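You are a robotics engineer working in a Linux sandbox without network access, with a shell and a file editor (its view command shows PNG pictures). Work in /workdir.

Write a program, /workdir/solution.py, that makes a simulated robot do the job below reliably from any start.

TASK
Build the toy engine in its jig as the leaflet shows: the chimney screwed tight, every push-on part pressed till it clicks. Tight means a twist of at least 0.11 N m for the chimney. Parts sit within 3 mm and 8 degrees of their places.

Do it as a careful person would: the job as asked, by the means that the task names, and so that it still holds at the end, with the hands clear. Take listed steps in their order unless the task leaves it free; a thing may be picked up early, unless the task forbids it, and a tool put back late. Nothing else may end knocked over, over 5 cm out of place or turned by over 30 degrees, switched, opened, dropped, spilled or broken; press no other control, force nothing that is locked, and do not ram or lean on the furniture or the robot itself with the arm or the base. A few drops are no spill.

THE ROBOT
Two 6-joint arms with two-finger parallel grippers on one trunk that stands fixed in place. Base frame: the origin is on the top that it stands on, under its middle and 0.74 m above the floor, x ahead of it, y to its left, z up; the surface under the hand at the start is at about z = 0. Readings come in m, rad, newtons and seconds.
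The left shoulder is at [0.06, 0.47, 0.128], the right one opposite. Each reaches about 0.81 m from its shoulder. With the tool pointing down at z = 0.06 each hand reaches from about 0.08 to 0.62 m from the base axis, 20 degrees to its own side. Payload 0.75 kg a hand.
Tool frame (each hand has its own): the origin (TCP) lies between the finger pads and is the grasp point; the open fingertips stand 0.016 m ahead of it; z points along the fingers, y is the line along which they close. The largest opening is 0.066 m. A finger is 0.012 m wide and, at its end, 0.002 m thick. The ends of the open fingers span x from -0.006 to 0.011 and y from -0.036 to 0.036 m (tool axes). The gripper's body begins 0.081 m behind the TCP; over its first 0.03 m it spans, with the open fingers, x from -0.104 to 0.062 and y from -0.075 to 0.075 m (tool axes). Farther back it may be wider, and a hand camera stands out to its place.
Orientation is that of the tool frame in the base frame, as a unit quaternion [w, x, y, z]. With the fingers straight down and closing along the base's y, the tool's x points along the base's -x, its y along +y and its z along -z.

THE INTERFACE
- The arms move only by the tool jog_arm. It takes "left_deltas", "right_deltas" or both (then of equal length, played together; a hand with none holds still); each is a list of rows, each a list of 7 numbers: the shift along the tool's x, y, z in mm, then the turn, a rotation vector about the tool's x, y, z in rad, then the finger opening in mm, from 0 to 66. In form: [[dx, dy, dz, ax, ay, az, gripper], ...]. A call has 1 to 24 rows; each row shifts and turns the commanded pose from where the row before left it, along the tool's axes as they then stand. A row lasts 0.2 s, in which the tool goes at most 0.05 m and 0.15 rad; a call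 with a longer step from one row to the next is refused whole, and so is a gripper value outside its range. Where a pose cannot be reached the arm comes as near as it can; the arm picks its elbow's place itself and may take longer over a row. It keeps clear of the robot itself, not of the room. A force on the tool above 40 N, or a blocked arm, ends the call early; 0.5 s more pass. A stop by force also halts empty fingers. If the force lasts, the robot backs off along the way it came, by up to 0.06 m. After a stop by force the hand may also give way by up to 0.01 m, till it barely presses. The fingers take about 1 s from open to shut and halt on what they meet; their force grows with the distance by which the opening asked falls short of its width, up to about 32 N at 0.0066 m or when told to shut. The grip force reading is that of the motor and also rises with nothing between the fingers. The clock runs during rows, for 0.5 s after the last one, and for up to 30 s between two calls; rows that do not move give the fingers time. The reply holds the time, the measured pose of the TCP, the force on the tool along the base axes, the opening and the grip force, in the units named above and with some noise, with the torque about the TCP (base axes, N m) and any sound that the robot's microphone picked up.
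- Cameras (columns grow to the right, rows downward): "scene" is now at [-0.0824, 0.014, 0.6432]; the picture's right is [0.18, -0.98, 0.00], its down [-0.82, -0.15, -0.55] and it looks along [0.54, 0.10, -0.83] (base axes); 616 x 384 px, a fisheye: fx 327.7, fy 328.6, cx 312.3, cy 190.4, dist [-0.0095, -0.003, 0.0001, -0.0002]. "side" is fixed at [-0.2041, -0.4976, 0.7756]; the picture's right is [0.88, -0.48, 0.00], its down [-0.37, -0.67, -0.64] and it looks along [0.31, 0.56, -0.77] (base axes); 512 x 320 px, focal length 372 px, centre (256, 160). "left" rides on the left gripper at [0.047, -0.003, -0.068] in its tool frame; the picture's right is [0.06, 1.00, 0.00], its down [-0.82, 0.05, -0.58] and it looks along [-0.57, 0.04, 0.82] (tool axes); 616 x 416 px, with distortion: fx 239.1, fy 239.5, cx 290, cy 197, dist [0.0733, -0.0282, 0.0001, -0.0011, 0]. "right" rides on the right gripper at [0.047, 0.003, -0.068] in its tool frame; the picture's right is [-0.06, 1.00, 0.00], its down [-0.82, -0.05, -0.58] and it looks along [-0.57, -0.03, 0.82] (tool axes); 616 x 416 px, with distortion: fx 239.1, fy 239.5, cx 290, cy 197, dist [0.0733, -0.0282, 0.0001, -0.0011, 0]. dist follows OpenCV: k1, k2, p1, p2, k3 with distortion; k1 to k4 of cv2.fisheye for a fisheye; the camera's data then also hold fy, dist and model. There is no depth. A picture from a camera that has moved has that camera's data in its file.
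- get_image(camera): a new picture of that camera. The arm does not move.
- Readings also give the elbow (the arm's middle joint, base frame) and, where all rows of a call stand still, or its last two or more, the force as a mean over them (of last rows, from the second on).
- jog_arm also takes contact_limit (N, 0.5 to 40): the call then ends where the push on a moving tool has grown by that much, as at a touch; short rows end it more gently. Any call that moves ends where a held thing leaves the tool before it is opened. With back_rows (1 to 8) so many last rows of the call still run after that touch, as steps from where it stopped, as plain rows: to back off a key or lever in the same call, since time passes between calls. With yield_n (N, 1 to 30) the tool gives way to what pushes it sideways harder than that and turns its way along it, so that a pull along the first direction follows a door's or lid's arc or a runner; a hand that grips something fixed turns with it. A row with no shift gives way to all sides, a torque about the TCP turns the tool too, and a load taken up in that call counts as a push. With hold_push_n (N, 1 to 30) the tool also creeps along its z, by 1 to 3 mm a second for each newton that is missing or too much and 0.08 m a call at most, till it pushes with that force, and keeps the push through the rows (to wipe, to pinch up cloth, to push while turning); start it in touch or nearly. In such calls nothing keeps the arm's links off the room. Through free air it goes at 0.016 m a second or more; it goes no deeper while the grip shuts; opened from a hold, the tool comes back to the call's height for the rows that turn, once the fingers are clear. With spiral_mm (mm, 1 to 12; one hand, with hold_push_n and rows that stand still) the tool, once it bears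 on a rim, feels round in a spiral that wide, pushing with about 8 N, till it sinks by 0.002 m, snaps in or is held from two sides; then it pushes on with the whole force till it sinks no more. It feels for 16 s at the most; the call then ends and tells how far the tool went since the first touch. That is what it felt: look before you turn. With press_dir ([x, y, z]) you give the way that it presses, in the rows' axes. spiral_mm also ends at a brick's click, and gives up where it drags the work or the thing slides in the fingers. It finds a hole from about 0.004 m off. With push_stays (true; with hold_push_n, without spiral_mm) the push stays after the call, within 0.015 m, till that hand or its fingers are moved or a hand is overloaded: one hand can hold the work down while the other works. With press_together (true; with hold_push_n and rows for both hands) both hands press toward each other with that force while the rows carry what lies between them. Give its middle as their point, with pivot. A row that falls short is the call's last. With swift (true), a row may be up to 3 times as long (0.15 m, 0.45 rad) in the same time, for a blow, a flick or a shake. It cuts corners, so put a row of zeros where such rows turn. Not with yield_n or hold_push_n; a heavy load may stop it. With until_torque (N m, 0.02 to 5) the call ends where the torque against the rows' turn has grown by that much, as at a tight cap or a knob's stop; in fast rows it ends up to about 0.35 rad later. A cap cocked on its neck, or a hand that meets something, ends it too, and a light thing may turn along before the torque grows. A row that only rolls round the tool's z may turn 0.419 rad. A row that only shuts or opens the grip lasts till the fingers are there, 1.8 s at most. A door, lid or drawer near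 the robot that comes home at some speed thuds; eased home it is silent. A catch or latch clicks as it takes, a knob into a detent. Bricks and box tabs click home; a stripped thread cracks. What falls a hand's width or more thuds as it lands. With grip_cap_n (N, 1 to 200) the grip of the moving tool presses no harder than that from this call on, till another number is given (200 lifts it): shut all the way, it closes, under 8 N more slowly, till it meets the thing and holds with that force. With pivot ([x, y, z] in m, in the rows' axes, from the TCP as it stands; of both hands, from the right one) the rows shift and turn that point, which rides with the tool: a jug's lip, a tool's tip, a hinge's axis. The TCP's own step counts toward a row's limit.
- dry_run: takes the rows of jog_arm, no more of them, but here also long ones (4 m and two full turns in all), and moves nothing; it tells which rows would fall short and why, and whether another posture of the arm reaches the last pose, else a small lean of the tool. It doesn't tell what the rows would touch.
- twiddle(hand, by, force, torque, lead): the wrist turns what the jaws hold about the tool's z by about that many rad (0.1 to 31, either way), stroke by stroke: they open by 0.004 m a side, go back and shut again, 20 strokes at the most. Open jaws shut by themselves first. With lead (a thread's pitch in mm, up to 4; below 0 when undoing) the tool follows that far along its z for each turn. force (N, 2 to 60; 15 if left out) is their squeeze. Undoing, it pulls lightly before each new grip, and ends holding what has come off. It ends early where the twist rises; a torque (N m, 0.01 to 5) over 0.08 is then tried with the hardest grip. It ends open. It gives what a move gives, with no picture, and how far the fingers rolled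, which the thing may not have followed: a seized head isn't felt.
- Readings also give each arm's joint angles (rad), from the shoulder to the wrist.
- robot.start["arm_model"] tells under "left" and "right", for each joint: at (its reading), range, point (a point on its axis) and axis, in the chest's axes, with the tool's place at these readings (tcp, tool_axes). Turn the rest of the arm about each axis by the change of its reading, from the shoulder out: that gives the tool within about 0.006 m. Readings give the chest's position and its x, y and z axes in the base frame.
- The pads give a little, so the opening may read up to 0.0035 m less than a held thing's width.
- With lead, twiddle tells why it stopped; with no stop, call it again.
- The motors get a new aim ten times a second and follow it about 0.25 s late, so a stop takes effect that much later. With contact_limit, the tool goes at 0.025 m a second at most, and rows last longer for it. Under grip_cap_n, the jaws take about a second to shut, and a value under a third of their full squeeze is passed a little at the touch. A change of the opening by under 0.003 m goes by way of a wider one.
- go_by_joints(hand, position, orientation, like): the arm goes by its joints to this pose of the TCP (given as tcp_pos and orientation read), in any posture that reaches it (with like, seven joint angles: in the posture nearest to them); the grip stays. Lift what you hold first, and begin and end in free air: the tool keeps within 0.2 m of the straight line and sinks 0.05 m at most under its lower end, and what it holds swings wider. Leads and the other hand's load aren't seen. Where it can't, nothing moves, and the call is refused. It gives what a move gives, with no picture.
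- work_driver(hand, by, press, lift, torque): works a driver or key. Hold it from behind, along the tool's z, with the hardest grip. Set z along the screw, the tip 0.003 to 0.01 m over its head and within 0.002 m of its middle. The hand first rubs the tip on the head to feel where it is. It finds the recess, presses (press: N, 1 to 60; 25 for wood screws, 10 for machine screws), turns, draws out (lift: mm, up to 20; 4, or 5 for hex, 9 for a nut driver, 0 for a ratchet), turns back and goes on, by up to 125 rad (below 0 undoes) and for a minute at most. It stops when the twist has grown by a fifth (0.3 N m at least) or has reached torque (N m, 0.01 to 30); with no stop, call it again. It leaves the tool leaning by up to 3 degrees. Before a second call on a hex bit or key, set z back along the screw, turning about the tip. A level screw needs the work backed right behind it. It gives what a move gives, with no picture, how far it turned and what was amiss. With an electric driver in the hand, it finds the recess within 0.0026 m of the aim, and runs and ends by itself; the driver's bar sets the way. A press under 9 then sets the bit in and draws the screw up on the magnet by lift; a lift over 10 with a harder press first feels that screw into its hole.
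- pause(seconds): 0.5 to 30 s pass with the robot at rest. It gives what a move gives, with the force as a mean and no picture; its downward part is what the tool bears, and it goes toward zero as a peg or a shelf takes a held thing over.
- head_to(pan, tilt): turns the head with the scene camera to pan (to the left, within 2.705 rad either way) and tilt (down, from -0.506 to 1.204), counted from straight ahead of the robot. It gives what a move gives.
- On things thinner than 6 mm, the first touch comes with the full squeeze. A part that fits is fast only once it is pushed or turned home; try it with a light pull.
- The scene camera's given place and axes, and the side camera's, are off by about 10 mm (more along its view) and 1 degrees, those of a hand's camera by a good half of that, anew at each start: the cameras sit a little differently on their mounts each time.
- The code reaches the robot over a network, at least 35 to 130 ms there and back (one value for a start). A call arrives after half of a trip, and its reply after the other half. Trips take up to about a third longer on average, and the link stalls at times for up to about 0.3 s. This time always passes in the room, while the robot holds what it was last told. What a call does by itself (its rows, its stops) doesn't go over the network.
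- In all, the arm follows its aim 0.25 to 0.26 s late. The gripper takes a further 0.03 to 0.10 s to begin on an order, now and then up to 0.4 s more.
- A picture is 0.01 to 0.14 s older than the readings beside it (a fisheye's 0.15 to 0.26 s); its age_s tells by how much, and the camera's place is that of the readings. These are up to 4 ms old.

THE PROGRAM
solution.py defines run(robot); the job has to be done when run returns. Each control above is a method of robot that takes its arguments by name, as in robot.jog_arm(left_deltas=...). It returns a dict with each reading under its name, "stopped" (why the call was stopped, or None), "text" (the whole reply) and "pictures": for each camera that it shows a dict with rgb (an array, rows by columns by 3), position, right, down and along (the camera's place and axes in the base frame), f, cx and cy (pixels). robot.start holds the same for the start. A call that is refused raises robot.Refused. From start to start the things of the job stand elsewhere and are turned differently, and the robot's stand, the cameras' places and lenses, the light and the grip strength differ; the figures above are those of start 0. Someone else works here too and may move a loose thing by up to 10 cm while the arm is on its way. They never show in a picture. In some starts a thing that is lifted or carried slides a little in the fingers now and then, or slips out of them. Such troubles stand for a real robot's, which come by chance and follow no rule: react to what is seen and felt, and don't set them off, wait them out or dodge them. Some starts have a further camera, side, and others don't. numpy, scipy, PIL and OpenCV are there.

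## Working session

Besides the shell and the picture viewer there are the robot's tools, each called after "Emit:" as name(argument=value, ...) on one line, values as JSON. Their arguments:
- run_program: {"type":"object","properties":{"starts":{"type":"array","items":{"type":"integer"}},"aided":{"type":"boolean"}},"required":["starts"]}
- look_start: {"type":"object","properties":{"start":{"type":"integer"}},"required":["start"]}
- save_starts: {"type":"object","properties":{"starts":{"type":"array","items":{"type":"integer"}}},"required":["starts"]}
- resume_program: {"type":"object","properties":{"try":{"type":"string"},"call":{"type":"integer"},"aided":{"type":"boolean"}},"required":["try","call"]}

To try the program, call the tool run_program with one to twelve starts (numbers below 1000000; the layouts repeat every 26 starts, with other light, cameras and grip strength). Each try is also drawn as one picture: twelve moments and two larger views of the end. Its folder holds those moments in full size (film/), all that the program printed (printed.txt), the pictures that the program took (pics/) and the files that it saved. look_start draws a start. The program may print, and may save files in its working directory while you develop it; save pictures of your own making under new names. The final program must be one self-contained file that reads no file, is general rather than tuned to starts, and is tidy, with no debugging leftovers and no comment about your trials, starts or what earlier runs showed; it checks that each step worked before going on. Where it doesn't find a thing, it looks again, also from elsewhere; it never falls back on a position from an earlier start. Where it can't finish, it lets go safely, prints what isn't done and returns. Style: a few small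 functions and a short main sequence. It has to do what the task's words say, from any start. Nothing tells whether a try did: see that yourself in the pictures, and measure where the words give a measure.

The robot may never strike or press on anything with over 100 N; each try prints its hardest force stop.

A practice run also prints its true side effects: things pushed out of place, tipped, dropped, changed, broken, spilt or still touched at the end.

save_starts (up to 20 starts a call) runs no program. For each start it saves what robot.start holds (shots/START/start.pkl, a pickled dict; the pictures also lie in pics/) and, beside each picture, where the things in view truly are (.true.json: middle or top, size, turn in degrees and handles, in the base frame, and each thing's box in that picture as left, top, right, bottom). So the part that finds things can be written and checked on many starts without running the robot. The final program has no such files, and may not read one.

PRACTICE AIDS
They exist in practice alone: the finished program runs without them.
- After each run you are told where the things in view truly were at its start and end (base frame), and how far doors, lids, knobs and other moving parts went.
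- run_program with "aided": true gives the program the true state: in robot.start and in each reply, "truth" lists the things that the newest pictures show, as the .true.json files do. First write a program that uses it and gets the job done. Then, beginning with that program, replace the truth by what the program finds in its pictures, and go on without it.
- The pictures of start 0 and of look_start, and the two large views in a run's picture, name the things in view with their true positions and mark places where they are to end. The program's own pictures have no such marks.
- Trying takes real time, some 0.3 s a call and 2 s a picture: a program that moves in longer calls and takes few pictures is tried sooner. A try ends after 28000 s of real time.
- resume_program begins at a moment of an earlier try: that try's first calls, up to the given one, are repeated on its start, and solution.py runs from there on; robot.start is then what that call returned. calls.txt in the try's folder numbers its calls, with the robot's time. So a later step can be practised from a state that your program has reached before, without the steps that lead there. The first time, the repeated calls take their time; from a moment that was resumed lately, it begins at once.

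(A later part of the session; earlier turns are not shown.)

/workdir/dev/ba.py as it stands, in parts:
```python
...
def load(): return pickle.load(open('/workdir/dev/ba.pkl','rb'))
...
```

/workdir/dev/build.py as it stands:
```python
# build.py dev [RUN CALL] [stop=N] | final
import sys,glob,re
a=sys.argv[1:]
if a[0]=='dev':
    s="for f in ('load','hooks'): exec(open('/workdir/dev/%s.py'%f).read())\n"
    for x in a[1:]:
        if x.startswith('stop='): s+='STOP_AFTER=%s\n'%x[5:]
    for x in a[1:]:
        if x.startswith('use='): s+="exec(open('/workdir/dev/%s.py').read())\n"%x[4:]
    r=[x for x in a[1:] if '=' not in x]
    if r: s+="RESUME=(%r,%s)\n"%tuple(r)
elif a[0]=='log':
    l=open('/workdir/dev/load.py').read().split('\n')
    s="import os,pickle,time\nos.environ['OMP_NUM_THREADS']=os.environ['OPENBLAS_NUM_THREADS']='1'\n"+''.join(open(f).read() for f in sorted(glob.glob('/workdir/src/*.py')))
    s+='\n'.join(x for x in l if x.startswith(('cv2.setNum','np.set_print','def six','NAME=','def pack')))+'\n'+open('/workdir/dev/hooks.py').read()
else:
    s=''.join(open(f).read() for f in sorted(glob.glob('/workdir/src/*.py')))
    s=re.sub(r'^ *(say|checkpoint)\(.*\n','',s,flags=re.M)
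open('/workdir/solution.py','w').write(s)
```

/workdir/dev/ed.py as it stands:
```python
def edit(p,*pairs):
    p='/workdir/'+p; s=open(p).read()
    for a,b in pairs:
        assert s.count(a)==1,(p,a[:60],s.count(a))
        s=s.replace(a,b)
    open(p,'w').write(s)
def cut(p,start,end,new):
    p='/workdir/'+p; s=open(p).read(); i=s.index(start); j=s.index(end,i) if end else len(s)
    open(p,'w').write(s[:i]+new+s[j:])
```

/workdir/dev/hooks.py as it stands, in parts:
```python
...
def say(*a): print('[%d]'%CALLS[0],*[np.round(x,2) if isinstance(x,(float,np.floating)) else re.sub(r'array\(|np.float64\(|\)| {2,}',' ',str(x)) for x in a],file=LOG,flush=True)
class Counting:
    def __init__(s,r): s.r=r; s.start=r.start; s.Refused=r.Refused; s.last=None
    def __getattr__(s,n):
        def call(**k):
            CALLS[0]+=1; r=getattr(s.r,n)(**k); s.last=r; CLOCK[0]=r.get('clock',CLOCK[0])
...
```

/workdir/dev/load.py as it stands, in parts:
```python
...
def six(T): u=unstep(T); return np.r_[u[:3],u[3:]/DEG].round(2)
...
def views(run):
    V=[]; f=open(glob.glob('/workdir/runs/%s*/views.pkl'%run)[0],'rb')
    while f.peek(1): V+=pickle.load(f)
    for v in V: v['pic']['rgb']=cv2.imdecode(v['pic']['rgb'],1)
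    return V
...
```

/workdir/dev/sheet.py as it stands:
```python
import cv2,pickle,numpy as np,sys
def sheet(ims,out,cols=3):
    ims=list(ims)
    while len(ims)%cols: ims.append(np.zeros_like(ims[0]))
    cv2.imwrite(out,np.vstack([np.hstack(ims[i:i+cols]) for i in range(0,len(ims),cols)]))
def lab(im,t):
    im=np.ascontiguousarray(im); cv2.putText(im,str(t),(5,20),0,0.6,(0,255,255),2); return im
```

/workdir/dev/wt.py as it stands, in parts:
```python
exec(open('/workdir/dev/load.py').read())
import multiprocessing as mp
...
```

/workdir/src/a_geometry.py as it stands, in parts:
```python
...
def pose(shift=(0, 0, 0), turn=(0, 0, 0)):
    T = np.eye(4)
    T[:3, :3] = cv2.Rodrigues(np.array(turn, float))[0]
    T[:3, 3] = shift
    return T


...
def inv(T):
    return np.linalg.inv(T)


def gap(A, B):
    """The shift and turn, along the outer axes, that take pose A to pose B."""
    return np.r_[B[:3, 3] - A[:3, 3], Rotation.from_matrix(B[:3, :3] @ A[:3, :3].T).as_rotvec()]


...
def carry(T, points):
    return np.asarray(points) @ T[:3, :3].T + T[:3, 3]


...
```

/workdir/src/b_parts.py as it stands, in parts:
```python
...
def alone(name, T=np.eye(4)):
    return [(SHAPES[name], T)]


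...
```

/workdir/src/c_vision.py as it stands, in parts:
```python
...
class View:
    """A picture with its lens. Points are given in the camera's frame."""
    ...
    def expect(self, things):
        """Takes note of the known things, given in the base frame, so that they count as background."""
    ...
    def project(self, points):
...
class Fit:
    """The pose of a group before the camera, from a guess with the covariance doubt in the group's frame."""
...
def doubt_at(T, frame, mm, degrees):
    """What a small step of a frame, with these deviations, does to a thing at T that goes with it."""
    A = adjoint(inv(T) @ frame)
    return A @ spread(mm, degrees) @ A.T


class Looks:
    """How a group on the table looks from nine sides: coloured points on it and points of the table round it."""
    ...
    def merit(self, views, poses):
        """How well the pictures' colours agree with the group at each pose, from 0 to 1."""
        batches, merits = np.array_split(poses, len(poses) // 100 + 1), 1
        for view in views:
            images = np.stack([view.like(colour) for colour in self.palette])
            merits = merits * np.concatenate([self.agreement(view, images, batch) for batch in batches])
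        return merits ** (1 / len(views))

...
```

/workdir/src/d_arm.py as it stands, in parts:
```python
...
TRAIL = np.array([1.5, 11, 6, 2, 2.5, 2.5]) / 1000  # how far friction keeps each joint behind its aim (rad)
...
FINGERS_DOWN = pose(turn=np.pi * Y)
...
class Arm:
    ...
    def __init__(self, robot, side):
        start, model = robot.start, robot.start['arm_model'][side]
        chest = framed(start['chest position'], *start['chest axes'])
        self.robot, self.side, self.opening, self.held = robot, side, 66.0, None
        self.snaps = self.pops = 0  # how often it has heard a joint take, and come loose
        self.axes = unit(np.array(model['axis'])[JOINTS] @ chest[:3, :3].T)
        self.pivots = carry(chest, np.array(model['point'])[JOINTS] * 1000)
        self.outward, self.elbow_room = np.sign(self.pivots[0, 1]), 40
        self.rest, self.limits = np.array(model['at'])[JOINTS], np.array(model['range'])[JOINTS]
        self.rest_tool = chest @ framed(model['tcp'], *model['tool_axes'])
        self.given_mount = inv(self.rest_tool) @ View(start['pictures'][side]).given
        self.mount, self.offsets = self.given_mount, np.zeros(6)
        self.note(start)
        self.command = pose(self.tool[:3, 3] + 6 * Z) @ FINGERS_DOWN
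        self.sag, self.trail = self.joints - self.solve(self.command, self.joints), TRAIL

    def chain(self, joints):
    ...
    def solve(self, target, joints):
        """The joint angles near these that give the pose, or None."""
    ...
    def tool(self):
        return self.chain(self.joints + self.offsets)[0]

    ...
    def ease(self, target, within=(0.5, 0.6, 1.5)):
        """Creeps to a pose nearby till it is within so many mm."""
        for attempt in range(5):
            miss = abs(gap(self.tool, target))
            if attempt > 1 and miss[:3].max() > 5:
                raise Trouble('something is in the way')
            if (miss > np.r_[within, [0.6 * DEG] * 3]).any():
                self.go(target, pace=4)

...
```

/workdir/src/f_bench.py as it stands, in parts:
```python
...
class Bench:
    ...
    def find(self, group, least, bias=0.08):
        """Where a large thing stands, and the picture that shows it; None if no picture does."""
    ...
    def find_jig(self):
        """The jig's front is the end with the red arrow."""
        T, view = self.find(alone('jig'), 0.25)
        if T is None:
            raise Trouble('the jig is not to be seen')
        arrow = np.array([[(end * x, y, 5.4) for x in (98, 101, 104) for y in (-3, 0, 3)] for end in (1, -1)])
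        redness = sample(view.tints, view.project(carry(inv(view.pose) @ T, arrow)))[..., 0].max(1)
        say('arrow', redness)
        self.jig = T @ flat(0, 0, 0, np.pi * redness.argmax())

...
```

```bash
cd /workdir && cat dev/load.py | cut -c1-220; cat > dev/jig1.py <<'E'
exec(open('/workdir/dev/load.py').read())
fix=alone('post')
for run in sys.argv[1:]:
  for v in views(run)[2:(8 if '146' in run else 3)]:
    view=View(v['pic'])
    for e in ([],fix):
        view.expect(e)
        L=Looks(alone('jig'))
        for s,T in L.find([view],np.zeros(3),520)[:1]:
            fit=Fit(view,alone('jig'),inv(view.pose)@T,doubt_at(T,view.pose,(10,10,15),1),view.known)
            print(run,v['call'],len(e),round(s,2),six(T),round(fit.quality,2),L.merit([view],T[None]).round(2), np.median(view.rgb[tuple(view.project(carry(inv(view.pose)@T,np.array([[x,y,21] for x in range(-60,60,10) for y in (-5,0,5)]))).astype(int).T[::-1])],axis=0))
E
python dev/jig1.py 045_start146 045_start130 045_start133 045_start135 044_start118 044_start128
```

```text
# loads the sources as one namespace
import sys,pickle,json,os,glob,time
os.environ["OMP_NUM_THREADS"]="1";os.environ["OPENBLAS_NUM_THREADS"]="1"
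sys.path[:0]=['/workdir/dev']
def say(*a): pass
for _f in sorted(glob.glob('/workdir/src/*.py')): exec(compile(open(_f).read(),_f,'exec'))
cv2.setNumThreads(1)
np.set_printoptions(precision=2,suppress=True,linewidth=200)
from sheet import sheet,lab
TRUE={'engine chassis':'chassis','geared wheelset':'geared wheelset','plain wheelset':'wheelset','engine motor':'motor','ballast weight':'weight','green boiler':'boiler','green cell':'cell','red footplate':'footplate','c
def truth_poses(tr):
    out={}
    for t in (tr['things'] if isinstance(tr,dict) else tr):
        n=TRUE.get(t['name'])
        if n:
            c=np.array(t['centre'])*1000; T=flat(c[0],c[1],c[2] if 'wheel' in n else c[2]-t['size'][2]*500,t['yaw']*DEG)
            out[n]=T@flat(6.5,0) if n=='chassis' else T
    return out
def overlay(view,edges_list,s=2,crop=None,gamma=1):
    im=(255*(view.rgb.clip(0,255)/255)**gamma).astype(np.uint8)[:,:,::-1]
    im=cv2.resize(im,None,fx=s,fy=s,interpolation=cv2.INTER_CUBIC)
    for e in edges_list:
        if len(e.points)==0: continue
        off,cl=e.match(1.0)
        for p,o,c in zip(e.pixels,off,cl):
            col=(0,255,0) if abs(o)<.8 and c>.3 else (255,0,255)
            q=((p+.5)*s-.5).round().astype(int); cv2.rectangle(im,tuple(q),tuple(q+(s>2.5)),col,-1)
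    if crop is not None: x0,x1,y0,y1=(np.array(crop)*s).astype(int); im=im[y0:y1,x0:x1]
    return im
def six(T): u=unstep(T); return np.r_[u[:3],u[3:]/DEG].round(2)
class Fake:
    def __init__(s,start): s.start=start
    def get_image(s,camera): return {'pictures':{camera:s.pic}}
def replay(arm,e):
    arm.note(e['read']); arm.robot.pic=e['pic']; return arm.look()
NAME={id(v):k for k,v in SHAPES.items()}
def pack(g): return [(NAME.get(id(s),'?'),T) for s,T in g]
def unpack(g): return [(SHAPES[n],T) for n,T in g]
def views(run):
    V=[]; f=open(glob.glob('/workdir/runs/%s*/views.pkl'%run)[0],'rb')
    while f.peek(1): V+=pickle.load(f)
    for v in V: v['pic']['rgb']=cv2.imdecode(v['pic']['rgb'],1)
    return V
def view_of(r):
    v=View(r['pic']); v.pose=r.get('pose',v.pose); v.fingers=unpack(r.get('fingers',[])); return v
def wrap(angle): return (angle + np.pi) % (2 * np.pi) - np.pi
045_start146 4 0 0.22 [ 79.86  24.51   0.     0.     0.   -89.79] 0.59 [0.41] [214.2  219.83 179.17]
045_start146 4 1 0.29 [79.74 23.75  0.    0.    0.   90.28] 0.65 [0.46] [214.2  218.5  178.68]
045_start146 6 0 0.24 [ 89.41  14.54   0.     0.     0.   -89.68] 0.58 [0.44] [204.39 206.15 166.13]
045_start146 6 1 0.27 [ 89.28  12.63   0.     0.     0.   -89.65] 0.65 [0.43] [204.39 205.72 166.13]
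045_start146 8 0 0.2 [ 74.78  39.24   0.     0.     0.   -89.77] 0.59 [0.39] [247.92 252.83 204.  ]
045_start146 8 1 0.26 [ 74.57  36.97   0.     0.     0.   -89.59] 0.63 [0.41] [247.92 251.82 204.  ]
045_start146 10 0 0.25 [68.43 21.36  0.    0.    0.   90.16] 0.68 [0.37] [204.39 206.57 168.93]
045_start146 10 1 0.26 [68.43 21.34  0.    0.    0.   90.16] 0.68 [0.39] [204.39 206.57 168.93]Traceback (most recent call last):
  File "/workdir/dev/jig1.py", line 11, in <module>
    print(run,v['call'],len(e),round(s,2),six(T),round(fit.quality,2),L.merit([view],T[None]).round(2), np.median(view.rgb[tuple(view.project(carry(inv(view.pose)@T,np.array([[x,y,21] for x in range(-60,60,10) for y in (-5,0,5)]))).astype(int).T[::-1])],axis=0))
                                                                                                                  ~~~~~~~~^^^^^^^^^^^^^^^^^^^^^^^^^^^^^^^^^^^^^^^^^^^^^^^^^^^^^^^^^^^^^^^^^^^^^^^^^^^^^^^^^^^^^^^^^^^^^^^^^^^^^^^^^^^^^^^^^^^^^^^^^^^^^^^^^^^
IndexError: index 384 is out of bounds for axis 0 with size 384
```

```bash
cd /workdir && python - <<'E'
exec(open('dev/ed.py').read())
edit('src/d_arm.py',
("""        self.command = pose(self.tool[:3, 3] + 6 * Z) @ FINGERS_DOWN
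        self.sag, self.trail = self.joints - self.solve(self.command, self.joints), TRAIL
""","""        self.command, self.sag, self.trail = pose(self.tool[:3, 3] + 6 * Z) @ FINGERS_DOWN, 0, TRAIL
        self.sag = (self.joints - self.aim).clip(-0.03, 0.03)
"""),
("""            miss = abs(gap(self.tool, target))
""","""            miss = abs(gap(self.tool, target))
            say('ease', attempt, gap(target, self.tool)[:3], self.sag * 1000, self.trail * 1000, self.joints) if attempt and miss[:3].max() > 2.5 else 0
"""))
edit('src/f_bench.py',("T, view = self.find(alone('jig'), 0.25)","T, view = self.find(alone('jig'), 0.15)"))
E
python dev/build.py log; grep -h "large" runs/04[45]*/log.txt | awk '{print $1,$3}' | tr '\n' ';'
```

```text
[4] 0.43;[6] 0.79;[8] 0.41;[64] 0.78;[66] 0.4;[4] 0.51;[6] 0.72;[8] 0.36;[64] 0.72;[66] 0.35;[4] 0.36;[6] 0.68;[8] 0.3;[64] 0.7;[66] 0.33;[4] 0.51;[6] 0.63;[8] 0.35;[64] 0.69;[66] 0.34;[4] 0.54;[6] 0.8;[8] 0.39;[64] 0.82;[66] 0.43;[4] 0.53;[6] 0.7;[8] 0.32;[64] 0.76;[66] 0.35;[4] 0.49;[6] 0.59;[8] 0.32;[64] 0.59;[66] 0.32;[4] 0.43;[6] 0.8;[8] 0.37;[64] 0.89;[66] 0.37;[4] 0.52;[6] 0.66;[8] 0.39;[64] 0.64;[66] 0.38;[4] 0.22;[6] 0.24;[8] 0.2;[10] 0.25;[12] 0.22;[14] 0.09;[4] 0.51;[6] 0.66;[8] 0.33;[64] 0.65;[66] 0.31;
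```

Emit:
run_program(starts=[146,149,131,132,134,136])

```text
start 146: the program ran to its end; ended at 1002 s after 699 calls; force stops 1, the hardest at 45 N; side effects: loco driver is still touched; picture: runs/047_start146/film.png
truly, at the start (base frame, m): engine chassis middle [0.189, -0.23, 0.012], turned 90.0 degrees; geared wheelset middle [0.11, -0.21, 0.026], turned 90.0 degrees; plain wheelset middle [0.11, -0.262, 0.026], turned 90.0 degrees; plain wheelset middle [0.11, -0.158, 0.026], turned 90.0 degrees; engine motor middle [-0.067, -0.086, 0.008], turned 87.0 degrees; ballast weight middle [0.052, -0.198, 0.011], turned 82.0 degrees; green boiler middle [0.158, 0.205, 0.025], turned 75.0 degrees; green cell middle [0.019, -0.328, 0.007], turned 106.0 degrees; red footplate middle [0.243, 0.156, 0.035], turned 86.0 degrees; chimney middle [0.081, 0.243, 0.015], turned 100.0 degrees; yellow dome middle [0.031, 0.176, 0.009], turned 66.0 degrees; headlamp middle [-0.104, 0.266, 0.009], turned 97.0 degrees; blue cab middle [0.23, 0.367, 0.022], turned 77.0 degrees; cab roof middle [-0.063, 0.159, 0.007], turned 65.0 degrees; coal bunker middle [-0.092, 0.324, 0.012], turned 74.0 degrees
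truly, at the end (base frame, m): engine chassis middle [0.086, 0.023, 0.034], turned 90.0 degrees; geared wheelset middle [0.087, -0.029, 0.044], turned 94.0 degrees; plain wheelset middle [0.11, -0.262, 0.026], turned 90.0 degrees; plain wheelset middle [0.11, -0.158, 0.026], turned 90.0 degrees; engine motor middle [-0.067, -0.086, 0.008], turned 87.0 degrees; ballast weight middle [0.052, -0.198, 0.011], turned 82.0 degrees; green boiler middle [0.158, 0.205, 0.025], turned 75.0 degrees; green cell middle [0.019, -0.328, 0.007], turned 106.0 degrees; red footplate middle [0.243, 0.156, 0.035], turned 86.0 degrees; chimney middle [0.081, 0.243, 0.015], turned 100.0 degrees; yellow dome middle [0.031, 0.176, 0.009], turned 66.0 degrees; headlamp middle [-0.104, 0.266, 0.009], turned 97.0 degrees; blue cab middle [0.23, 0.367, 0.022], turned 77.0 degrees; cab roof middle [-0.063, 0.159, 0.007], turned 65.0 degrees; coal bunker middle [-0.092, 0.324, 0.012], turned 74.0 degrees; engine leaflet middle [-0.252, 0.098, 0.133], turned 84.0 degrees
chassis: something is in the way
geared wheelset: something is in the way
geared wheelset: out of reach
geared wheelset: out of reach
geared wheelset: out of reach
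geared wheelset: something is in the way
geared wheelset: it does not go in
geared wheelset: out of reach
geared wheelset: out of reach
Stopped: the geared wheelset could not be put on. Not put on: geared wheelset, wheelset, wheelset, motor, weight, cell, footplate, boiler, chimney, dome, headlamp, bunker, cab, roof

start 149: the program ran to its end; ended at 1423 s after 893 calls; force stops 0; side effects: none; picture: runs/047_start149/film.png
truly, at the start (base frame, m): engine chassis middle [0.006, 0.165, 0.012], turned -92.0 degrees; geared wheelset middle [0.14, 0.26, 0.026], turned -90.0 degrees; plain wheelset middle [0.14, 0.312, 0.026], turned -90.0 degrees; plain wheelset middle [0.14, 0.208, 0.026], turned -90.0 degrees; engine motor middle [0.266, 0.18, 0.008], turned -89.0 degrees; ballast weight middle [0.225, 0.274, 0.011], turned -78.0 degrees; green boiler middle [0.162, -0.183, 0.025], turned -81.0 degrees; green cell middle [0.273, 0.276, 0.007], turned -87.0 degrees; red footplate middle [0.038, -0.155, 0.035], turned -72.0 degrees; chimney middle [0.263, -0.139, 0.015], turned -73.0 degrees; yellow dome middle [0.29, -0.214, 0.009], turned -84.0 degrees; headlamp middle [0.325, -0.25, 0.009], turned -75.0 degrees; blue cab middle [0.165, -0.292, 0.022], turned -92.0 degrees; cab roof middle [0.268, -0.078, 0.007], turned -57.0 degrees; coal bunker middle [0.251, -0.303, 0.012], turned -69.0 degrees; engine leaflet middle [0.437, -0.012, 0.133], turned -89.0 degrees
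truly, at the end (base frame, m): engine chassis middle [0.165, 0.026, 0.034], turned -90.0 degrees; geared wheelset middle [0.164, 0.059, 0.03], turned -90.0 degrees; plain wheelset middle [0.165, 0.016, 0.03], turned -90.0 degrees; plain wheelset middle [0.165, -0.029, 0.03], turned -90.0 degrees; engine motor middle [0.165, 0.075, 0.038], turned -90.0 degrees; ballast weight middle [0.165, -0.046, 0.036], turned -90.0 degrees; green boiler middle [0.165, -0.008, 0.079], turned -90.0 degrees; green cell middle [0.165, 0.016, 0.04], turned -89.0 degrees; red footplate middle [0.165, 0.02, 0.072], turned -90.0 degrees; chimney middle [0.165, -0.036, 0.11], turned -90.0 degrees; yellow dome middle [0.078, -0.111, 0.009], turned -72.0 degrees; headlamp middle [0.325, -0.25, 0.009], turned -75.0 degrees; blue cab middle [0.165, -0.292, 0.022], turned -92.0 degrees; cab roof middle [0.268, -0.078, 0.007], turned -57.0 degrees; coal bunker middle [0.251, -0.303, 0.012], turned -69.0 degrees; small parts carton middle [0.545, 0.48, 0.065], turned -84.0 degrees
wheelset: something is in the way
dome: it has slid in the fingers
dome: it has slid in the fingers
dome: it has slid in the fingers
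dome: it has slid in the fingers
dome: it has slid in the fingers
dome: it has slid in the fingers
dome: it has slid in the fingers
dome: it has slid in the fingers
Stopped: the dome could not be put on. Not put on: dome, headlamp, bunker, cab, roof

start 131: the program ran to its end; ended at 1274 s after 806 calls; force stops 0; side effects: none; picture: runs/047_start131/film.png
truly, at the start (base frame, m): engine chassis middle [0.047, 0.25, 0.012], turned -106.0 degrees; geared wheelset middle [0.14, 0.26, 0.026], turned -90.0 degrees; plain wheelset middle [0.14, 0.312, 0.026], turned -90.0 degrees; plain wheelset middle [0.14, 0.208, 0.026], turned -90.0 degrees; engine motor middle [0.258, 0.106, 0.008], turned -107.0 degrees; ballast weight middle [0.226, 0.245, 0.011], turned -91.0 degrees; green boiler middle [0.138, -0.153, 0.025], turned -100.0 degrees; green cell middle [0.214, 0.332, 0.007], turned -80.0 degrees; red footplate middle [0.05, -0.241, 0.035], turned -97.0 degrees; chimney middle [0.315, -0.065, 0.015], turned -67.0 degrees; yellow dome middle [0.268, -0.112, 0.009], turned -70.0 degrees; headlamp middle [0.137, -0.249, 0.009], turned -125.0 degrees; blue cab middle [0.209, -0.303, 0.022], turned -109.0 degrees; cab roof middle [0.366, -0.165, 0.007], turned -81.0 degrees; coal bunker middle [0.337, -0.237, 0.012], turned -123.0 degrees; engine leaflet middle [0.461, 0.136, 0.133], turned -95.0 degrees
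truly, at the end (base frame, m): engine chassis middle [0.165, 0.026, 0.034], turned -90.0 degrees; geared wheelset middle [0.164, 0.059, 0.03], turned -90.0 degrees; plain wheelset middle [0.165, 0.016, 0.03], turned -89.0 degrees; plain wheelset middle [0.166, -0.029, 0.03], turned -90.0 degrees; engine motor middle [0.165, 0.076, 0.038], turned -91.0 degrees; ballast weight middle [0.165, -0.046, 0.035], turned -90.0 degrees; green boiler middle [0.165, -0.008, 0.079], turned -90.0 degrees; green cell middle [0.165, 0.016, 0.04], turned -90.0 degrees; red footplate middle [0.165, 0.02, 0.072], turned -90.0 degrees; chimney middle [0.165, -0.036, 0.11], turned -87.0 degrees; yellow dome middle [0.165, -0.001, 0.105], turned -74.0 degrees; headlamp middle [0.165, -0.059, 0.063], turned -90.0 degrees; blue cab middle [0.165, 0.059, 0.076], turned -90.0 degrees; cab roof middle [0.165, 0.059, 0.099], turned -90.0 degrees; coal bunker middle [0.165, 0.092, 0.066], turned -90.0 degrees; small parts carton middle [0.545, 0.48, 0.065], turned -84.0 degrees
weight: stopped in row 6 (left hand): the held thing left the tool; the commanded pose is now the measured one
bunker: something is in the way
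The engine is built.

start 132: the program ran to its end; ended at 1312 s after 810 calls; force stops 0; side effects: none; picture: runs/047_start132/film.png
truly, at the start (base frame, m): engine chassis middle [0.042, 0.286, 0.012], turned -69.0 degrees; geared wheelset middle [0.14, 0.26, 0.026], turned -90.0 degrees; plain wheelset middle [0.14, 0.312, 0.026], turned -90.0 degrees; plain wheelset middle [0.14, 0.208, 0.026], turned -90.0 degrees; engine motor middle [0.258, 0.2, 0.008], turned -78.0 degrees; ballast weight middle [0.21, 0.261, 0.011], turned -57.0 degrees; green boiler middle [0.086, -0.057, 0.025], turned -85.0 degrees; green cell middle [0.223, 0.336, 0.007], turned -119.0 degrees; red footplate middle [0.036, -0.231, 0.035], turned -114.0 degrees; chimney middle [0.218, -0.135, 0.015], turned -59.0 degrees; yellow dome middle [0.332, -0.196, 0.009], turned -84.0 degrees; headlamp middle [0.247, -0.244, 0.009], turned -107.0 degrees; blue cab middle [0.152, -0.197, 0.022], turned -116.0 degrees; cab roof middle [0.297, -0.108, 0.007], turned -119.0 degrees; coal bunker middle [0.352, -0.246, 0.012], turned -118.0 degrees; engine leaflet middle [0.452, 0.103, 0.133], turned -91.0 degrees
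truly, at the end (base frame, m): engine chassis middle [0.165, 0.026, 0.034], turned -90.0 degrees; geared wheelset middle [0.165, 0.06, 0.03], turned -90.0 degrees; plain wheelset middle [0.164, 0.016, 0.03], turned -90.0 degrees; plain wheelset middle [0.164, -0.029, 0.03], turned -90.0 degrees; engine motor middle [0.164, 0.075, 0.038], turned -90.0 degrees; ballast weight middle [0.164, -0.046, 0.035], turned -90.0 degrees; green boiler middle [0.164, -0.008, 0.079], turned -90.0 degrees; green cell middle [0.165, 0.017, 0.04], turned -91.0 degrees; red footplate middle [0.165, 0.02, 0.072], turned -90.0 degrees; chimney middle [0.165, -0.036, 0.11], turned -76.0 degrees; yellow dome middle [0.164, -0.001, 0.105], turned -87.0 degrees; headlamp middle [0.165, -0.059, 0.063], turned -90.0 degrees; blue cab middle [0.165, 0.059, 0.076], turned -90.0 degrees; cab roof middle [0.165, 0.059, 0.099], turned -90.0 degrees; coal bunker middle [0.165, 0.092, 0.066], turned -90.0 degrees; small parts carton middle [0.545, 0.48, 0.065], turned -84.0 degrees
The engine is built.

start 134: the program ran to its end; ended at 211 s after 143 calls; force stops 0; side effects: none; picture: runs/047_start134/film.png
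truly, at the start (base frame, m): engine chassis middle [0.06, 0.299, 0.012], turned -100.0 degrees; geared wheelset middle [0.14, 0.26, 0.026], turned -90.0 degrees; plain wheelset middle [0.14, 0.312, 0.026], turned -90.0 degrees; plain wheelset middle [0.14, 0.208, 0.026], turned -90.0 degrees; engine motor middle [0.283, 0.098, 0.008], turned -88.0 degrees; ballast weight middle [0.331, 0.239, 0.011], turned -84.0 degrees; green boiler middle [0.16, -0.206, 0.025], turned -100.0 degrees; green cell middle [0.294, 0.318, 0.007], turned -119.0 degrees; red footplate middle [0.015, -0.203, 0.035], turned -83.0 degrees; chimney middle [0.346, -0.08, 0.015], turned -80.0 degrees; yellow dome middle [0.226, -0.175, 0.009], turned -89.0 degrees; headlamp middle [0.111, -0.165, 0.009], turned -95.0 degrees; blue cab middle [0.14, -0.348, 0.022], turned -113.0 degrees; cab roof middle [0.294, -0.143, 0.007], turned -86.0 degrees; coal bunker middle [0.285, -0.307, 0.012], turned -107.0 degrees; engine leaflet middle [0.498, -0.112, 0.133], turned -98.0 degrees
truly, at the end (base frame, m): engine chassis middle [0.165, 0.027, 0.034], turned -90.0 degrees; geared wheelset middle [0.14, 0.26, 0.026], turned -90.0 degrees; plain wheelset middle [0.14, 0.312, 0.026], turned -90.0 degrees; plain wheelset middle [0.142, 0.208, 0.026], turned -89.0 degrees; engine motor middle [0.283, 0.098, 0.008], turned -88.0 degrees; ballast weight middle [0.331, 0.239, 0.011], turned -84.0 degrees; green boiler middle [0.16, -0.206, 0.025], turned -100.0 degrees; green cell middle [0.294, 0.318, 0.007], turned -119.0 degrees; red footplate middle [0.015, -0.203, 0.035], turned -83.0 degrees; chimney middle [0.346, -0.08, 0.015], turned -80.0 degrees; yellow dome middle [0.226, -0.175, 0.009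], turned -89.0 degrees; headlamp middle [0.111, -0.165, 0.009], turned -95.0 degrees; blue cab middle [0.14, -0.348, 0.022], turned -113.0 degrees; cab roof middle [0.294, -0.143, 0.007], turned -86.0 degrees; coal bunker middle [0.285, -0.307, 0.012], turned -107.0 degrees; small parts carton middle [0.545, 0.48, 0.065], turned -84.0 degrees
chassis: out of reach
chassis: out of reach
chassis: out of reach
chassis: out of reach
chassis: out of reach
chassis: out of reach
chassis: out of reach
chassis: out of reach
Stopped: the chassis could not be put on. Not put on: chassis, geared wheelset, wheelset, wheelset, motor, weight, cell, footplate, boiler, chimney, dome, headlamp, bunker, cab, roof

start 136: the program ran to its end; ended at 1325 s after 791 calls; force stops 0; side effects: none; picture: runs/047_start136/film.png
truly, at the start (base frame, m): engine chassis middle [0.008, 0.172, 0.012], turned -77.0 degrees; geared wheelset middle [0.14, 0.26, 0.026], turned -90.0 degrees; plain wheelset middle [0.14, 0.312, 0.026], turned -90.0 degrees; plain wheelset middle [0.14, 0.208, 0.026], turned -90.0 degrees; engine motor middle [0.313, 0.154, 0.008], turned -96.0 degrees; ballast weight middle [0.308, 0.256, 0.011], turned -70.0 degrees; green boiler middle [0.163, -0.185, 0.025], turned -75.0 degrees; green cell middle [0.229, 0.376, 0.007], turned -51.0 degrees; red footplate middle [0.049, -0.148, 0.035], turned -109.0 degrees; chimney middle [0.234, -0.155, 0.015], turned -78.0 degrees; yellow dome middle [0.324, -0.107, 0.009], turned -52.0 degrees; headlamp middle [0.14, -0.267, 0.009], turned -66.0 degrees; blue cab middle [0.125, -0.323, 0.022], turned -62.0 degrees; cab roof middle [0.306, -0.204, 0.007], turned -50.0 degrees; coal bunker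 middle [0.285, -0.3, 0.012], turned -118.0 degrees; engine leaflet middle [0.482, 0.011, 0.133], turned -89.0 degrees
truly, at the end (base frame, m): engine chassis middle [0.164, 0.026, 0.034], turned -90.0 degrees; geared wheelset middle [0.165, 0.059, 0.03], turned -90.0 degrees; plain wheelset middle [0.165, 0.016, 0.03], turned -90.0 degrees; plain wheelset middle [0.164, -0.029, 0.03], turned -90.0 degrees; engine motor middle [0.164, 0.076, 0.038], turned -90.0 degrees; ballast weight middle [0.164, -0.047, 0.035], turned -90.0 degrees; green boiler middle [0.164, -0.007, 0.079], turned -90.0 degrees; green cell middle [0.164, 0.017, 0.041], turned -90.0 degrees; red footplate middle [0.164, 0.02, 0.072], turned -90.0 degrees; chimney middle [0.164, -0.036, 0.11], turned -96.0 degrees; yellow dome middle [0.164, 0.0, 0.105], turned -51.0 degrees; headlamp middle [0.164, -0.059, 0.063], turned -90.0 degrees; blue cab middle [0.164, 0.059, 0.076], turned -90.0 degrees; cab roof middle [0.164, 0.059, 0.099], turned -90.0 degrees; coal bunker middle [0.164, 0.092, 0.066], turned -90.0 degrees; small parts carton middle [0.545, 0.48, 0.065], turned -84.0 degrees
cab: it has been moved
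The engine is built.
```

```bash
cd /workdir; sed -n '/CHECKPOINT before chassis/,$p' runs/047_start134/log.txt | cut -c1-230 | head -60; echo; sed -n '/CHECKPOINT before dome/,$p' runs/047_start149/log.txt | cut -c1-170 | head -60
```

```text
[68] CHECKPOINT before chassis real 182 cpu 39 sim 93
[69] grasp 16.28 True 40 [ 1.63 0. 19.58 0. 20. 0. ] [ [289., 439., 144.] ,  [203., 317., 115.] ,  [ 49., 269., 85.] ,  [ 49., 269., 85.] ]
[71] explain 0.17 [( 0.02 ,  [ 8., 25., 0., 0., 0., -25.]  , ( 0.01 ,  [-45., 33., 0., 0., 0., 38.]  , ( 0.0 ,  [ -55., -127., 0., -0., -0., -172.]  ]
[71] see chassis 0.64 700 [-0.09 0.04 -1.27 -0.01 0.06 0. ]
[74] see chassis 0.58 700 [-0.15 0.42 -0.28 0. 0.09 0.04]
[78] gripped 39.2 [0.28 0.19 0.05]
[80] held [ 0.48 ,  0.52 ] [ 1.35 0.17 0.58 0.02 -9.77 -0.32]
[81] way [ [ 54., 290., 95.] ,  [ 68., 154., 95.] ,  [202., 18., 95.] ,  [202., 18., 73.] ]
[84] held [ 0.43 ,  0.43 ] [ 0.08 0.11 0. 0.04 -6.66 0.61]
[84] engine 0.77 169 [0.31 0.25 0.29] [ 0.21 0.93 -0.19 0.05 -0. 0.03]
[86] held [ 0.51 ,  0.5 ] [-0.04 0.02 -0.06 0.05 -0.09 0.01]
[86] engine 0.83 216 [0.26 0.12 0.2 ] [-0.2 -0.05 -0.57 -0.04 0.03 0.01]
[88] ease 1 [-0.27 1.72 -4.44] [-0.6 10.61 22.27 -0.69 -9.5 -3.73] [ 1.2 11.73 3.81 1. 1.66 1.25] [ 1.39 0.99 0.7 -0.08 2.05 -0.25]
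[90] held [ 0.46 ,  0.46 ] [-0.03 -0.01 -0. 0.02 -0.03 -0.02]
[90] engine 0.81 234 [0.25 0.09 0.2 ] [ 0.04 0.06 -0.07 0.01 0.02 0.05]
[90] hold 3.52
[92] entry [ 0.52 0.03 8.86 0.02 -0.17 -0.08]
[93] down 7.5 [-0.27 0.34 7.95 0.14 0.24 -0.03]
[94] down 5 [ 1.14 0.29 6.57 0.2 -0.2 -0.06]
[95] push 4 [ 1.51 0.11 3.81 0.09 -0.45 -0.13] [1.38, -3.23, 4.58]
[96] push 8 [ 1.41 0.14 3.58 -0.12 -0.5 0.01] [-1.26, 11.6, 11.38]
[97] push 12 [ 1.55 0.35 3.15 -0.7 -0.83 0.36] [1.02, 0.99, 21.24]
[98] push 16 [ 2.11 0.38 1.2 -1.6 -1.2 0.54] [-0.6, 9.46, 24.57]
[100] held [ 0.47 ,  0.47 ] [-0.58 -0.19 1.62 0.04 -0.72 -0.38]
[100] engine 0.83 207 [0.26 0.1 0.19] [ 0.25 -0.05 0.03 0.02 -0.04 0.06]
[100] relaxed [ 1.46 0.17 5.66 -1.44 -1.96 0.26]
[104] held [ 0.46 ,  0.47 ] [-0.03 0.01 0.18 0.04 -0.21 -0.01]
[104] engine 0.82 215 [0.26 0.09 0.19] [ 0.05 0.25 0.03 0.06 0.01 -0.08]
[104] hold 1.92
[107] ease 3 [-1.03 -1.37 3.78] [ 3.25 8.94 23.36 -4.86 -9.63 0.45] [ 1.69 12.57 3. 1.45 1.31 1.47] [ 1.39 1.03 0.62 -0.08 2.1 -0.24]
[108] ease 4 [ 0.29 1.08 -4.88] [ 2.21 8.94 32.34 -1.7 -17.05 0.02] [ 1.51 12.57 3. 1. 1.25 1.4 ] [ 1.38 1.03 0.65 -0.08 2.08 -0.24]
[109] entry [ 0.2 -0.07 12.89 -0.13 -0.06 0.11]
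[110] down 7.5 [-0.91 0.12 4.77 0.08 0.19 -0.1 ]
[111] down 5 [-0.93 0.28 4.87 0.05 0.27 0.08]
[112] push 4 [-0.08 0.21 0.42 -0.09 0.04 -0.07] [0.87, -5.54, 3.97]
[113] push 8 [ 0.27 0.29 -0.08 -0.64 -0.27 -0.15] [1.06, -5.48, 16.0]
[115] held [ 0.42 ,  0.42 ] [-0.05 0.2 0.15 0.09 0.2 0.07]
[115] engine 0.82 178 [0.23 0.09 0.19] [ 0.13 -0.04 0.23 -0. -0.01 0.05]
[115] relaxed [-0.42 0.37 0.16 -0.46 0.02 -0.17]
[120]  >> jog_arm ['left hand out of reach, approached as far as the arm can: row 1 (row 1: joint 5 at its end (1 is at the shoulder ; short by 0.01 m and 0.0 rad ']
[120] TROUBLE chassis out of reach [ 177.93 14.93 81.45 -106.48 -106.53 -34.07] 60.5
[123]  >> jog_arm ['left hand out of reach, approached as far as the arm can: row 1 (row 1: joint 5 at its end (1 is at the shoulder ; short by 0.027 m and 0.0 rad ']
[123] TROUBLE chassis out of reach [ 179.62 14.09 97.14 -107.9 -107.6 -33.45] 65.9
[126]  >> jog_arm ['left hand out of reach, approached as far as the arm can: row 1 (row 1: joint 5 at its end (1 is at the shoulder ; short by 0.024 m and 0.0 rad ']
[126] TROUBLE chassis out of reach [ 182.45 12.45 107.69 -109.18 -108.62 -32.31] 65.9
[129]  >> jog_arm ['left hand out of reach, approached as far as the arm can: row 1 (row 1: joint 5 at its end (1 is at the shoulder ; short by 0.028 m and 0.0 rad ']
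[129] TROUBLE chassis out of reach [ 184.08 12.41 121.14 -110.09 -109.93 -31.34] 65.9
[132]  >> jog_arm ['left hand out of reach, approached as far as the arm can: row 1 (row 1: joint 5 at its end (1 is at the shoulder ; short by 0.027 m and 0.0 rad ']
[132] TROUBLE chassis out of reach [ 185.51 9.65 130.26 -111.11 -111.36 -30.18] 65.9
[135]  >> jog_arm ['left hand out of reach, approached as far as the arm can: row 1 (row 1: joint 5 at its end (1 is at the shoulder ; short by 0.025 m and 0.0 rad ']
[135] TROUBLE chassis out of reach [ 185.47 9.98 141.83 -112.16 -112.15 -29.46] 65.9
[138]  >> jog_arm ['left hand out of reach, approached as far as the arm can: row 1 (row 1: joint 5 at its end (1 is at the shoulder ; short by 0.027 m and 0.0 rad ']
[138] TROUBLE chassis out of reach [ 187.83 11.03 154.37 -112.9 -113.6 -28.45] 65.9
[141]  >> jog_arm ['left hand out of reach, approached as far as the arm can: row 1 (row 1: joint 5 at its end (1 is at the shoulder ; short by 0.025 m and 0.0 rad ']
[141] TROUBLE chassis out of reach [ 189.28 12.76 167.5 -113.63 -114.74 -27.38] 65.9
[143] END real 327 cpu 49 sim 211 mem 304

[607] CHECKPOINT before dome real 1612 cpu 117 sim 974
[608] grasp 24.97 True 19 [ -2.3 0. 18.5 0. -0. 180. ] [ [166., -38., 181.] ,  [ 227., -126., 138.] ,  [ 287., -213., 95.] ,  [ 287., -213., 89.] ]
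[610] explain 0.5 [( 0.55 ,  [ 1., -1., 0., 0., 0., -12.]  , ( 0.16 ,  [ -2., -0., 0., -0., -0., -110.]  , ( 0.05 ,  [ -5., -5., 0., 0., 0., -49.]  ]
[610] see dome 0.75 47 [ 0. -0.01 0.01 0. -0. -0.02]
[613] see dome 0.8 59 [ 0.1 -0.05 -0.1 -0. 0.02 -0.01]
[616] gripped 18.1 [ 0.13 -0.12 0.71]
[618] held [ 0.23 ,  0.37 ] [ 1.25 0.12 3.93 -0.02 2.08 0. ]
[619] way [ [ 285., -216., 45.] ,  [270., -62., 93.] ,  [208., 4., 141.] ,  [208., 4., 141.] ]
[622] held [ 0.42 ,  0.43 ] [ 0.02 0.06 0.05 -0.01 0.19 0. ]
[622] engine 0.76 131 [0.34 0.17 0.55] [ 0.87 0.09 0.07 0.03 -0.01 0.04]
[625] held [ 0.39 ,  0.43 ] [-0.08 0.08 0.04 -0.02 -0.02 0. ]
[625] engine 0.69 114 [0.33 0.2 0.45] [-0.32 0.26 -0.05 -0. -0.01 0.05]
[628] held [ 0.45 ,  0.54 ] [-0.32 0.13 -0.05 -0.02 3.03 0.01]
[628] engine 0.71 124 [0.32 0.19 0.35] [ 0.06 -0.14 0.12 -0.07 0. 0.06]
[628] hold -0.25
[628] TROUBLE dome it has slid in the fingers [ 166.69 3.4 122.78 125.46 -127.14 2.51] 18.1
[630] held [ 0.56 ,  0.56 ] [-0.19 0.06 -0.22 -0.01 0.27 0. ]
[631] spot 6.55 [ 74.95 -108.88 0.31 0.01 0.07 -90.79] True
[633] held [ 0.52 ,  0.57 ] [-0.05 0.09 -0.07 -0.01 0.07 0. ]
[642] grasp 24.99 True 19 [ -2.3 0. 18.5 0. -0. 180. ] [ [ 75., -102., 72.] ,  [ 75., -104., 80.] ,  [ 75., -107., 89.] ,  [ 75., -107., 89.] ]
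[644] explain 0.35 [( 0.39 ,  [-2., 2., 0., 0., 0., 18.]  , ( 0.28 ,  [ -2., 3., 0., 0., 0., -60.]  , ( 0.01 ,  [-12., 4., 0., 0., 0., 76.]  ]
[644] see dome 0.73 51 [-0.01 0.09 0.23 -0. -0.01 0.01]
[647] see dome 0.8 59 [ 0.03 -0.49 0.57 -0.01 -0.02 -0.02]
[650] gripped 18.2 [ 0.1 0.17 -0.16]
[652] held [ 0.21 ,  0.33 ] [ 2. 0.06 2.5 -0.01 1.18 0. ]
[653] way [ [ 76., -106., 190.] ,  [143., -51., 190.] ,  [209., 4., 190.] ,  [209., 4., 141.] ]
[656] held [ 0.4 ,  0.4 ] [-0.41 0.19 0.75 -0.03 -0.13 0.01]
[656] engine 0.75 125 [0.35 0.18 0.58] [ 0.48 0.09 0.11 0.06 -0.05 -0.02]
[659] held [ 0.4 ,  0.46 ] [-0.06 0.04 0.04 -0.02 -0.01 0. ]
[659] engine 0.73 105 [0.33 0.19 0.41] [-0.05 -0. -0.24 -0. -0.04 0.02]
[662] held [ 0.45 ,  0.53 ] [-0.02 0.04 0.01 -0.01 0.01 0. ]
[662] engine 0.71 110 [0.33 0.19 0.37] [-0.39 -0.06 0.09 0.02 0.06 0.01]
[662] hold -0.22
[662] TROUBLE dome it has slid in the fingers [ 166.31 2.9 122.32 126.42 -127.35 1.25] 18.2
[664] held [ 0.42 ,  0.48 ] [-0.08 0.03 -0.08 -0.01 0.17 0. ]
[665] spot 6.56 [ 74.95 -108.88 0.31 0.01 0.07 -90.79] True
[667] held [ 0.42 ,  0.52 ] [-0.58 0.13 -0.19 -0.02 2.38 0.01]
[676] grasp 25.0 True 19 [ -2.3 0. 18.5 0. -0. 180. ] [ [ 74., -105., 73.] ,  [ 75., -106., 81.] ,  [ 75., -107., 89.] ,  [ 75., -107., 89.] ]
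[678] explain 0.33 [( 0.37 ,  [-2., 1., 0., 0., 0., 20.]  , ( 0.14 ,  [-2., 3., 0., 0., 0., 30.]  , ( 0.05 ,  [ 4., 1., 0., 0., 0., 58.]  ]
[678] see dome 0.73 51 [-0.06 0.05 0.23 -0. -0.01 0.01]
[681] see dome 0.81 59 [ 0.22 -0.35 0.63 -0.01 -0.03 -0.01]
[685] gripped 18.0 [-0.58 0.66 0.2 ]
[687] held [ 0.23 ,  0.39 ] [ 2.85 0.1 2.35 -0.01 1. 0. ]
[688] way [ [ 76., -105., 190.] ,  [142., -51., 190.] ,  [209., 4., 190.] ,  [209., 4., 142.] ]
[691] held [ 0.38 ,  0.41 ] [-0.49 0.09 0.42 -0.02 -0.16 0. ]
[691] engine 0.71 136 [0.34 0.17 0.59] [0.61 0.08 0.37 0. 0.02 0.04]
[694] held [ 0.35 ,  0.37 ] [-0.01 0.06 0. -0.02 0. 0. ]
[694] engine 0.74 127 [0.29 0.19 0.41] [-0.19 -0.06 -0.07 0. 0.01 0. ]
[697] held [ 0.46 ,  0.55 ] [-0.79 0.14 -0.22 -0.03 3.54 0.01]
[697] engine 0.69 109 [0.3 0.2 0.4] [-0.37 -0. 0.07 -0.03 0.04 0.04]
[697] hold 0.07
[697] TROUBLE dome it has slid in the fingers [ 166.41 2.9 122.1 126.22 -127.71 1.08] 18.0
[699] held [ 0.57 ,  0.61 ] [-0.2 0.14 -0.15 -0.03 0.6 0. ]
[700] spot 6.56 [ 74.95 -108.88 0.31 0.01 0.07 -90.79] True
[702] held [ 0.52 ,  0.57 ] [-0.11 0.06 -0.13 -0. 0.1 0. ]
[711] grasp 24.99 True 19 [ -2.3 0. 18.5 0. -0. 180. ] [ [ 75., -104., 74.] ,  [ 75., -106., 81.] ,  [ 75., -107., 89.] ,  [ 75., -107., 89.] ]
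[713] explain 0.35 [( 0.4 ,  [-2., 2., 0., 0., 0., 19.]  , ( 0.04 ,  [ -3., 6., -0., 0., 0., -15.]  , ( 0.04 ,  [ 5., 2., 0., 0., 0., 87.]  ]
[713] see dome 0.74 51 [ 0.01 0.05 0.25 -0. -0.01 0. ]
[715] see dome 0.81 61 [-0.02 -0.56 0.52 -0.01 -0.01 0.01]
[722] gripped 18.1 [0.49 0.01 0.42]
```

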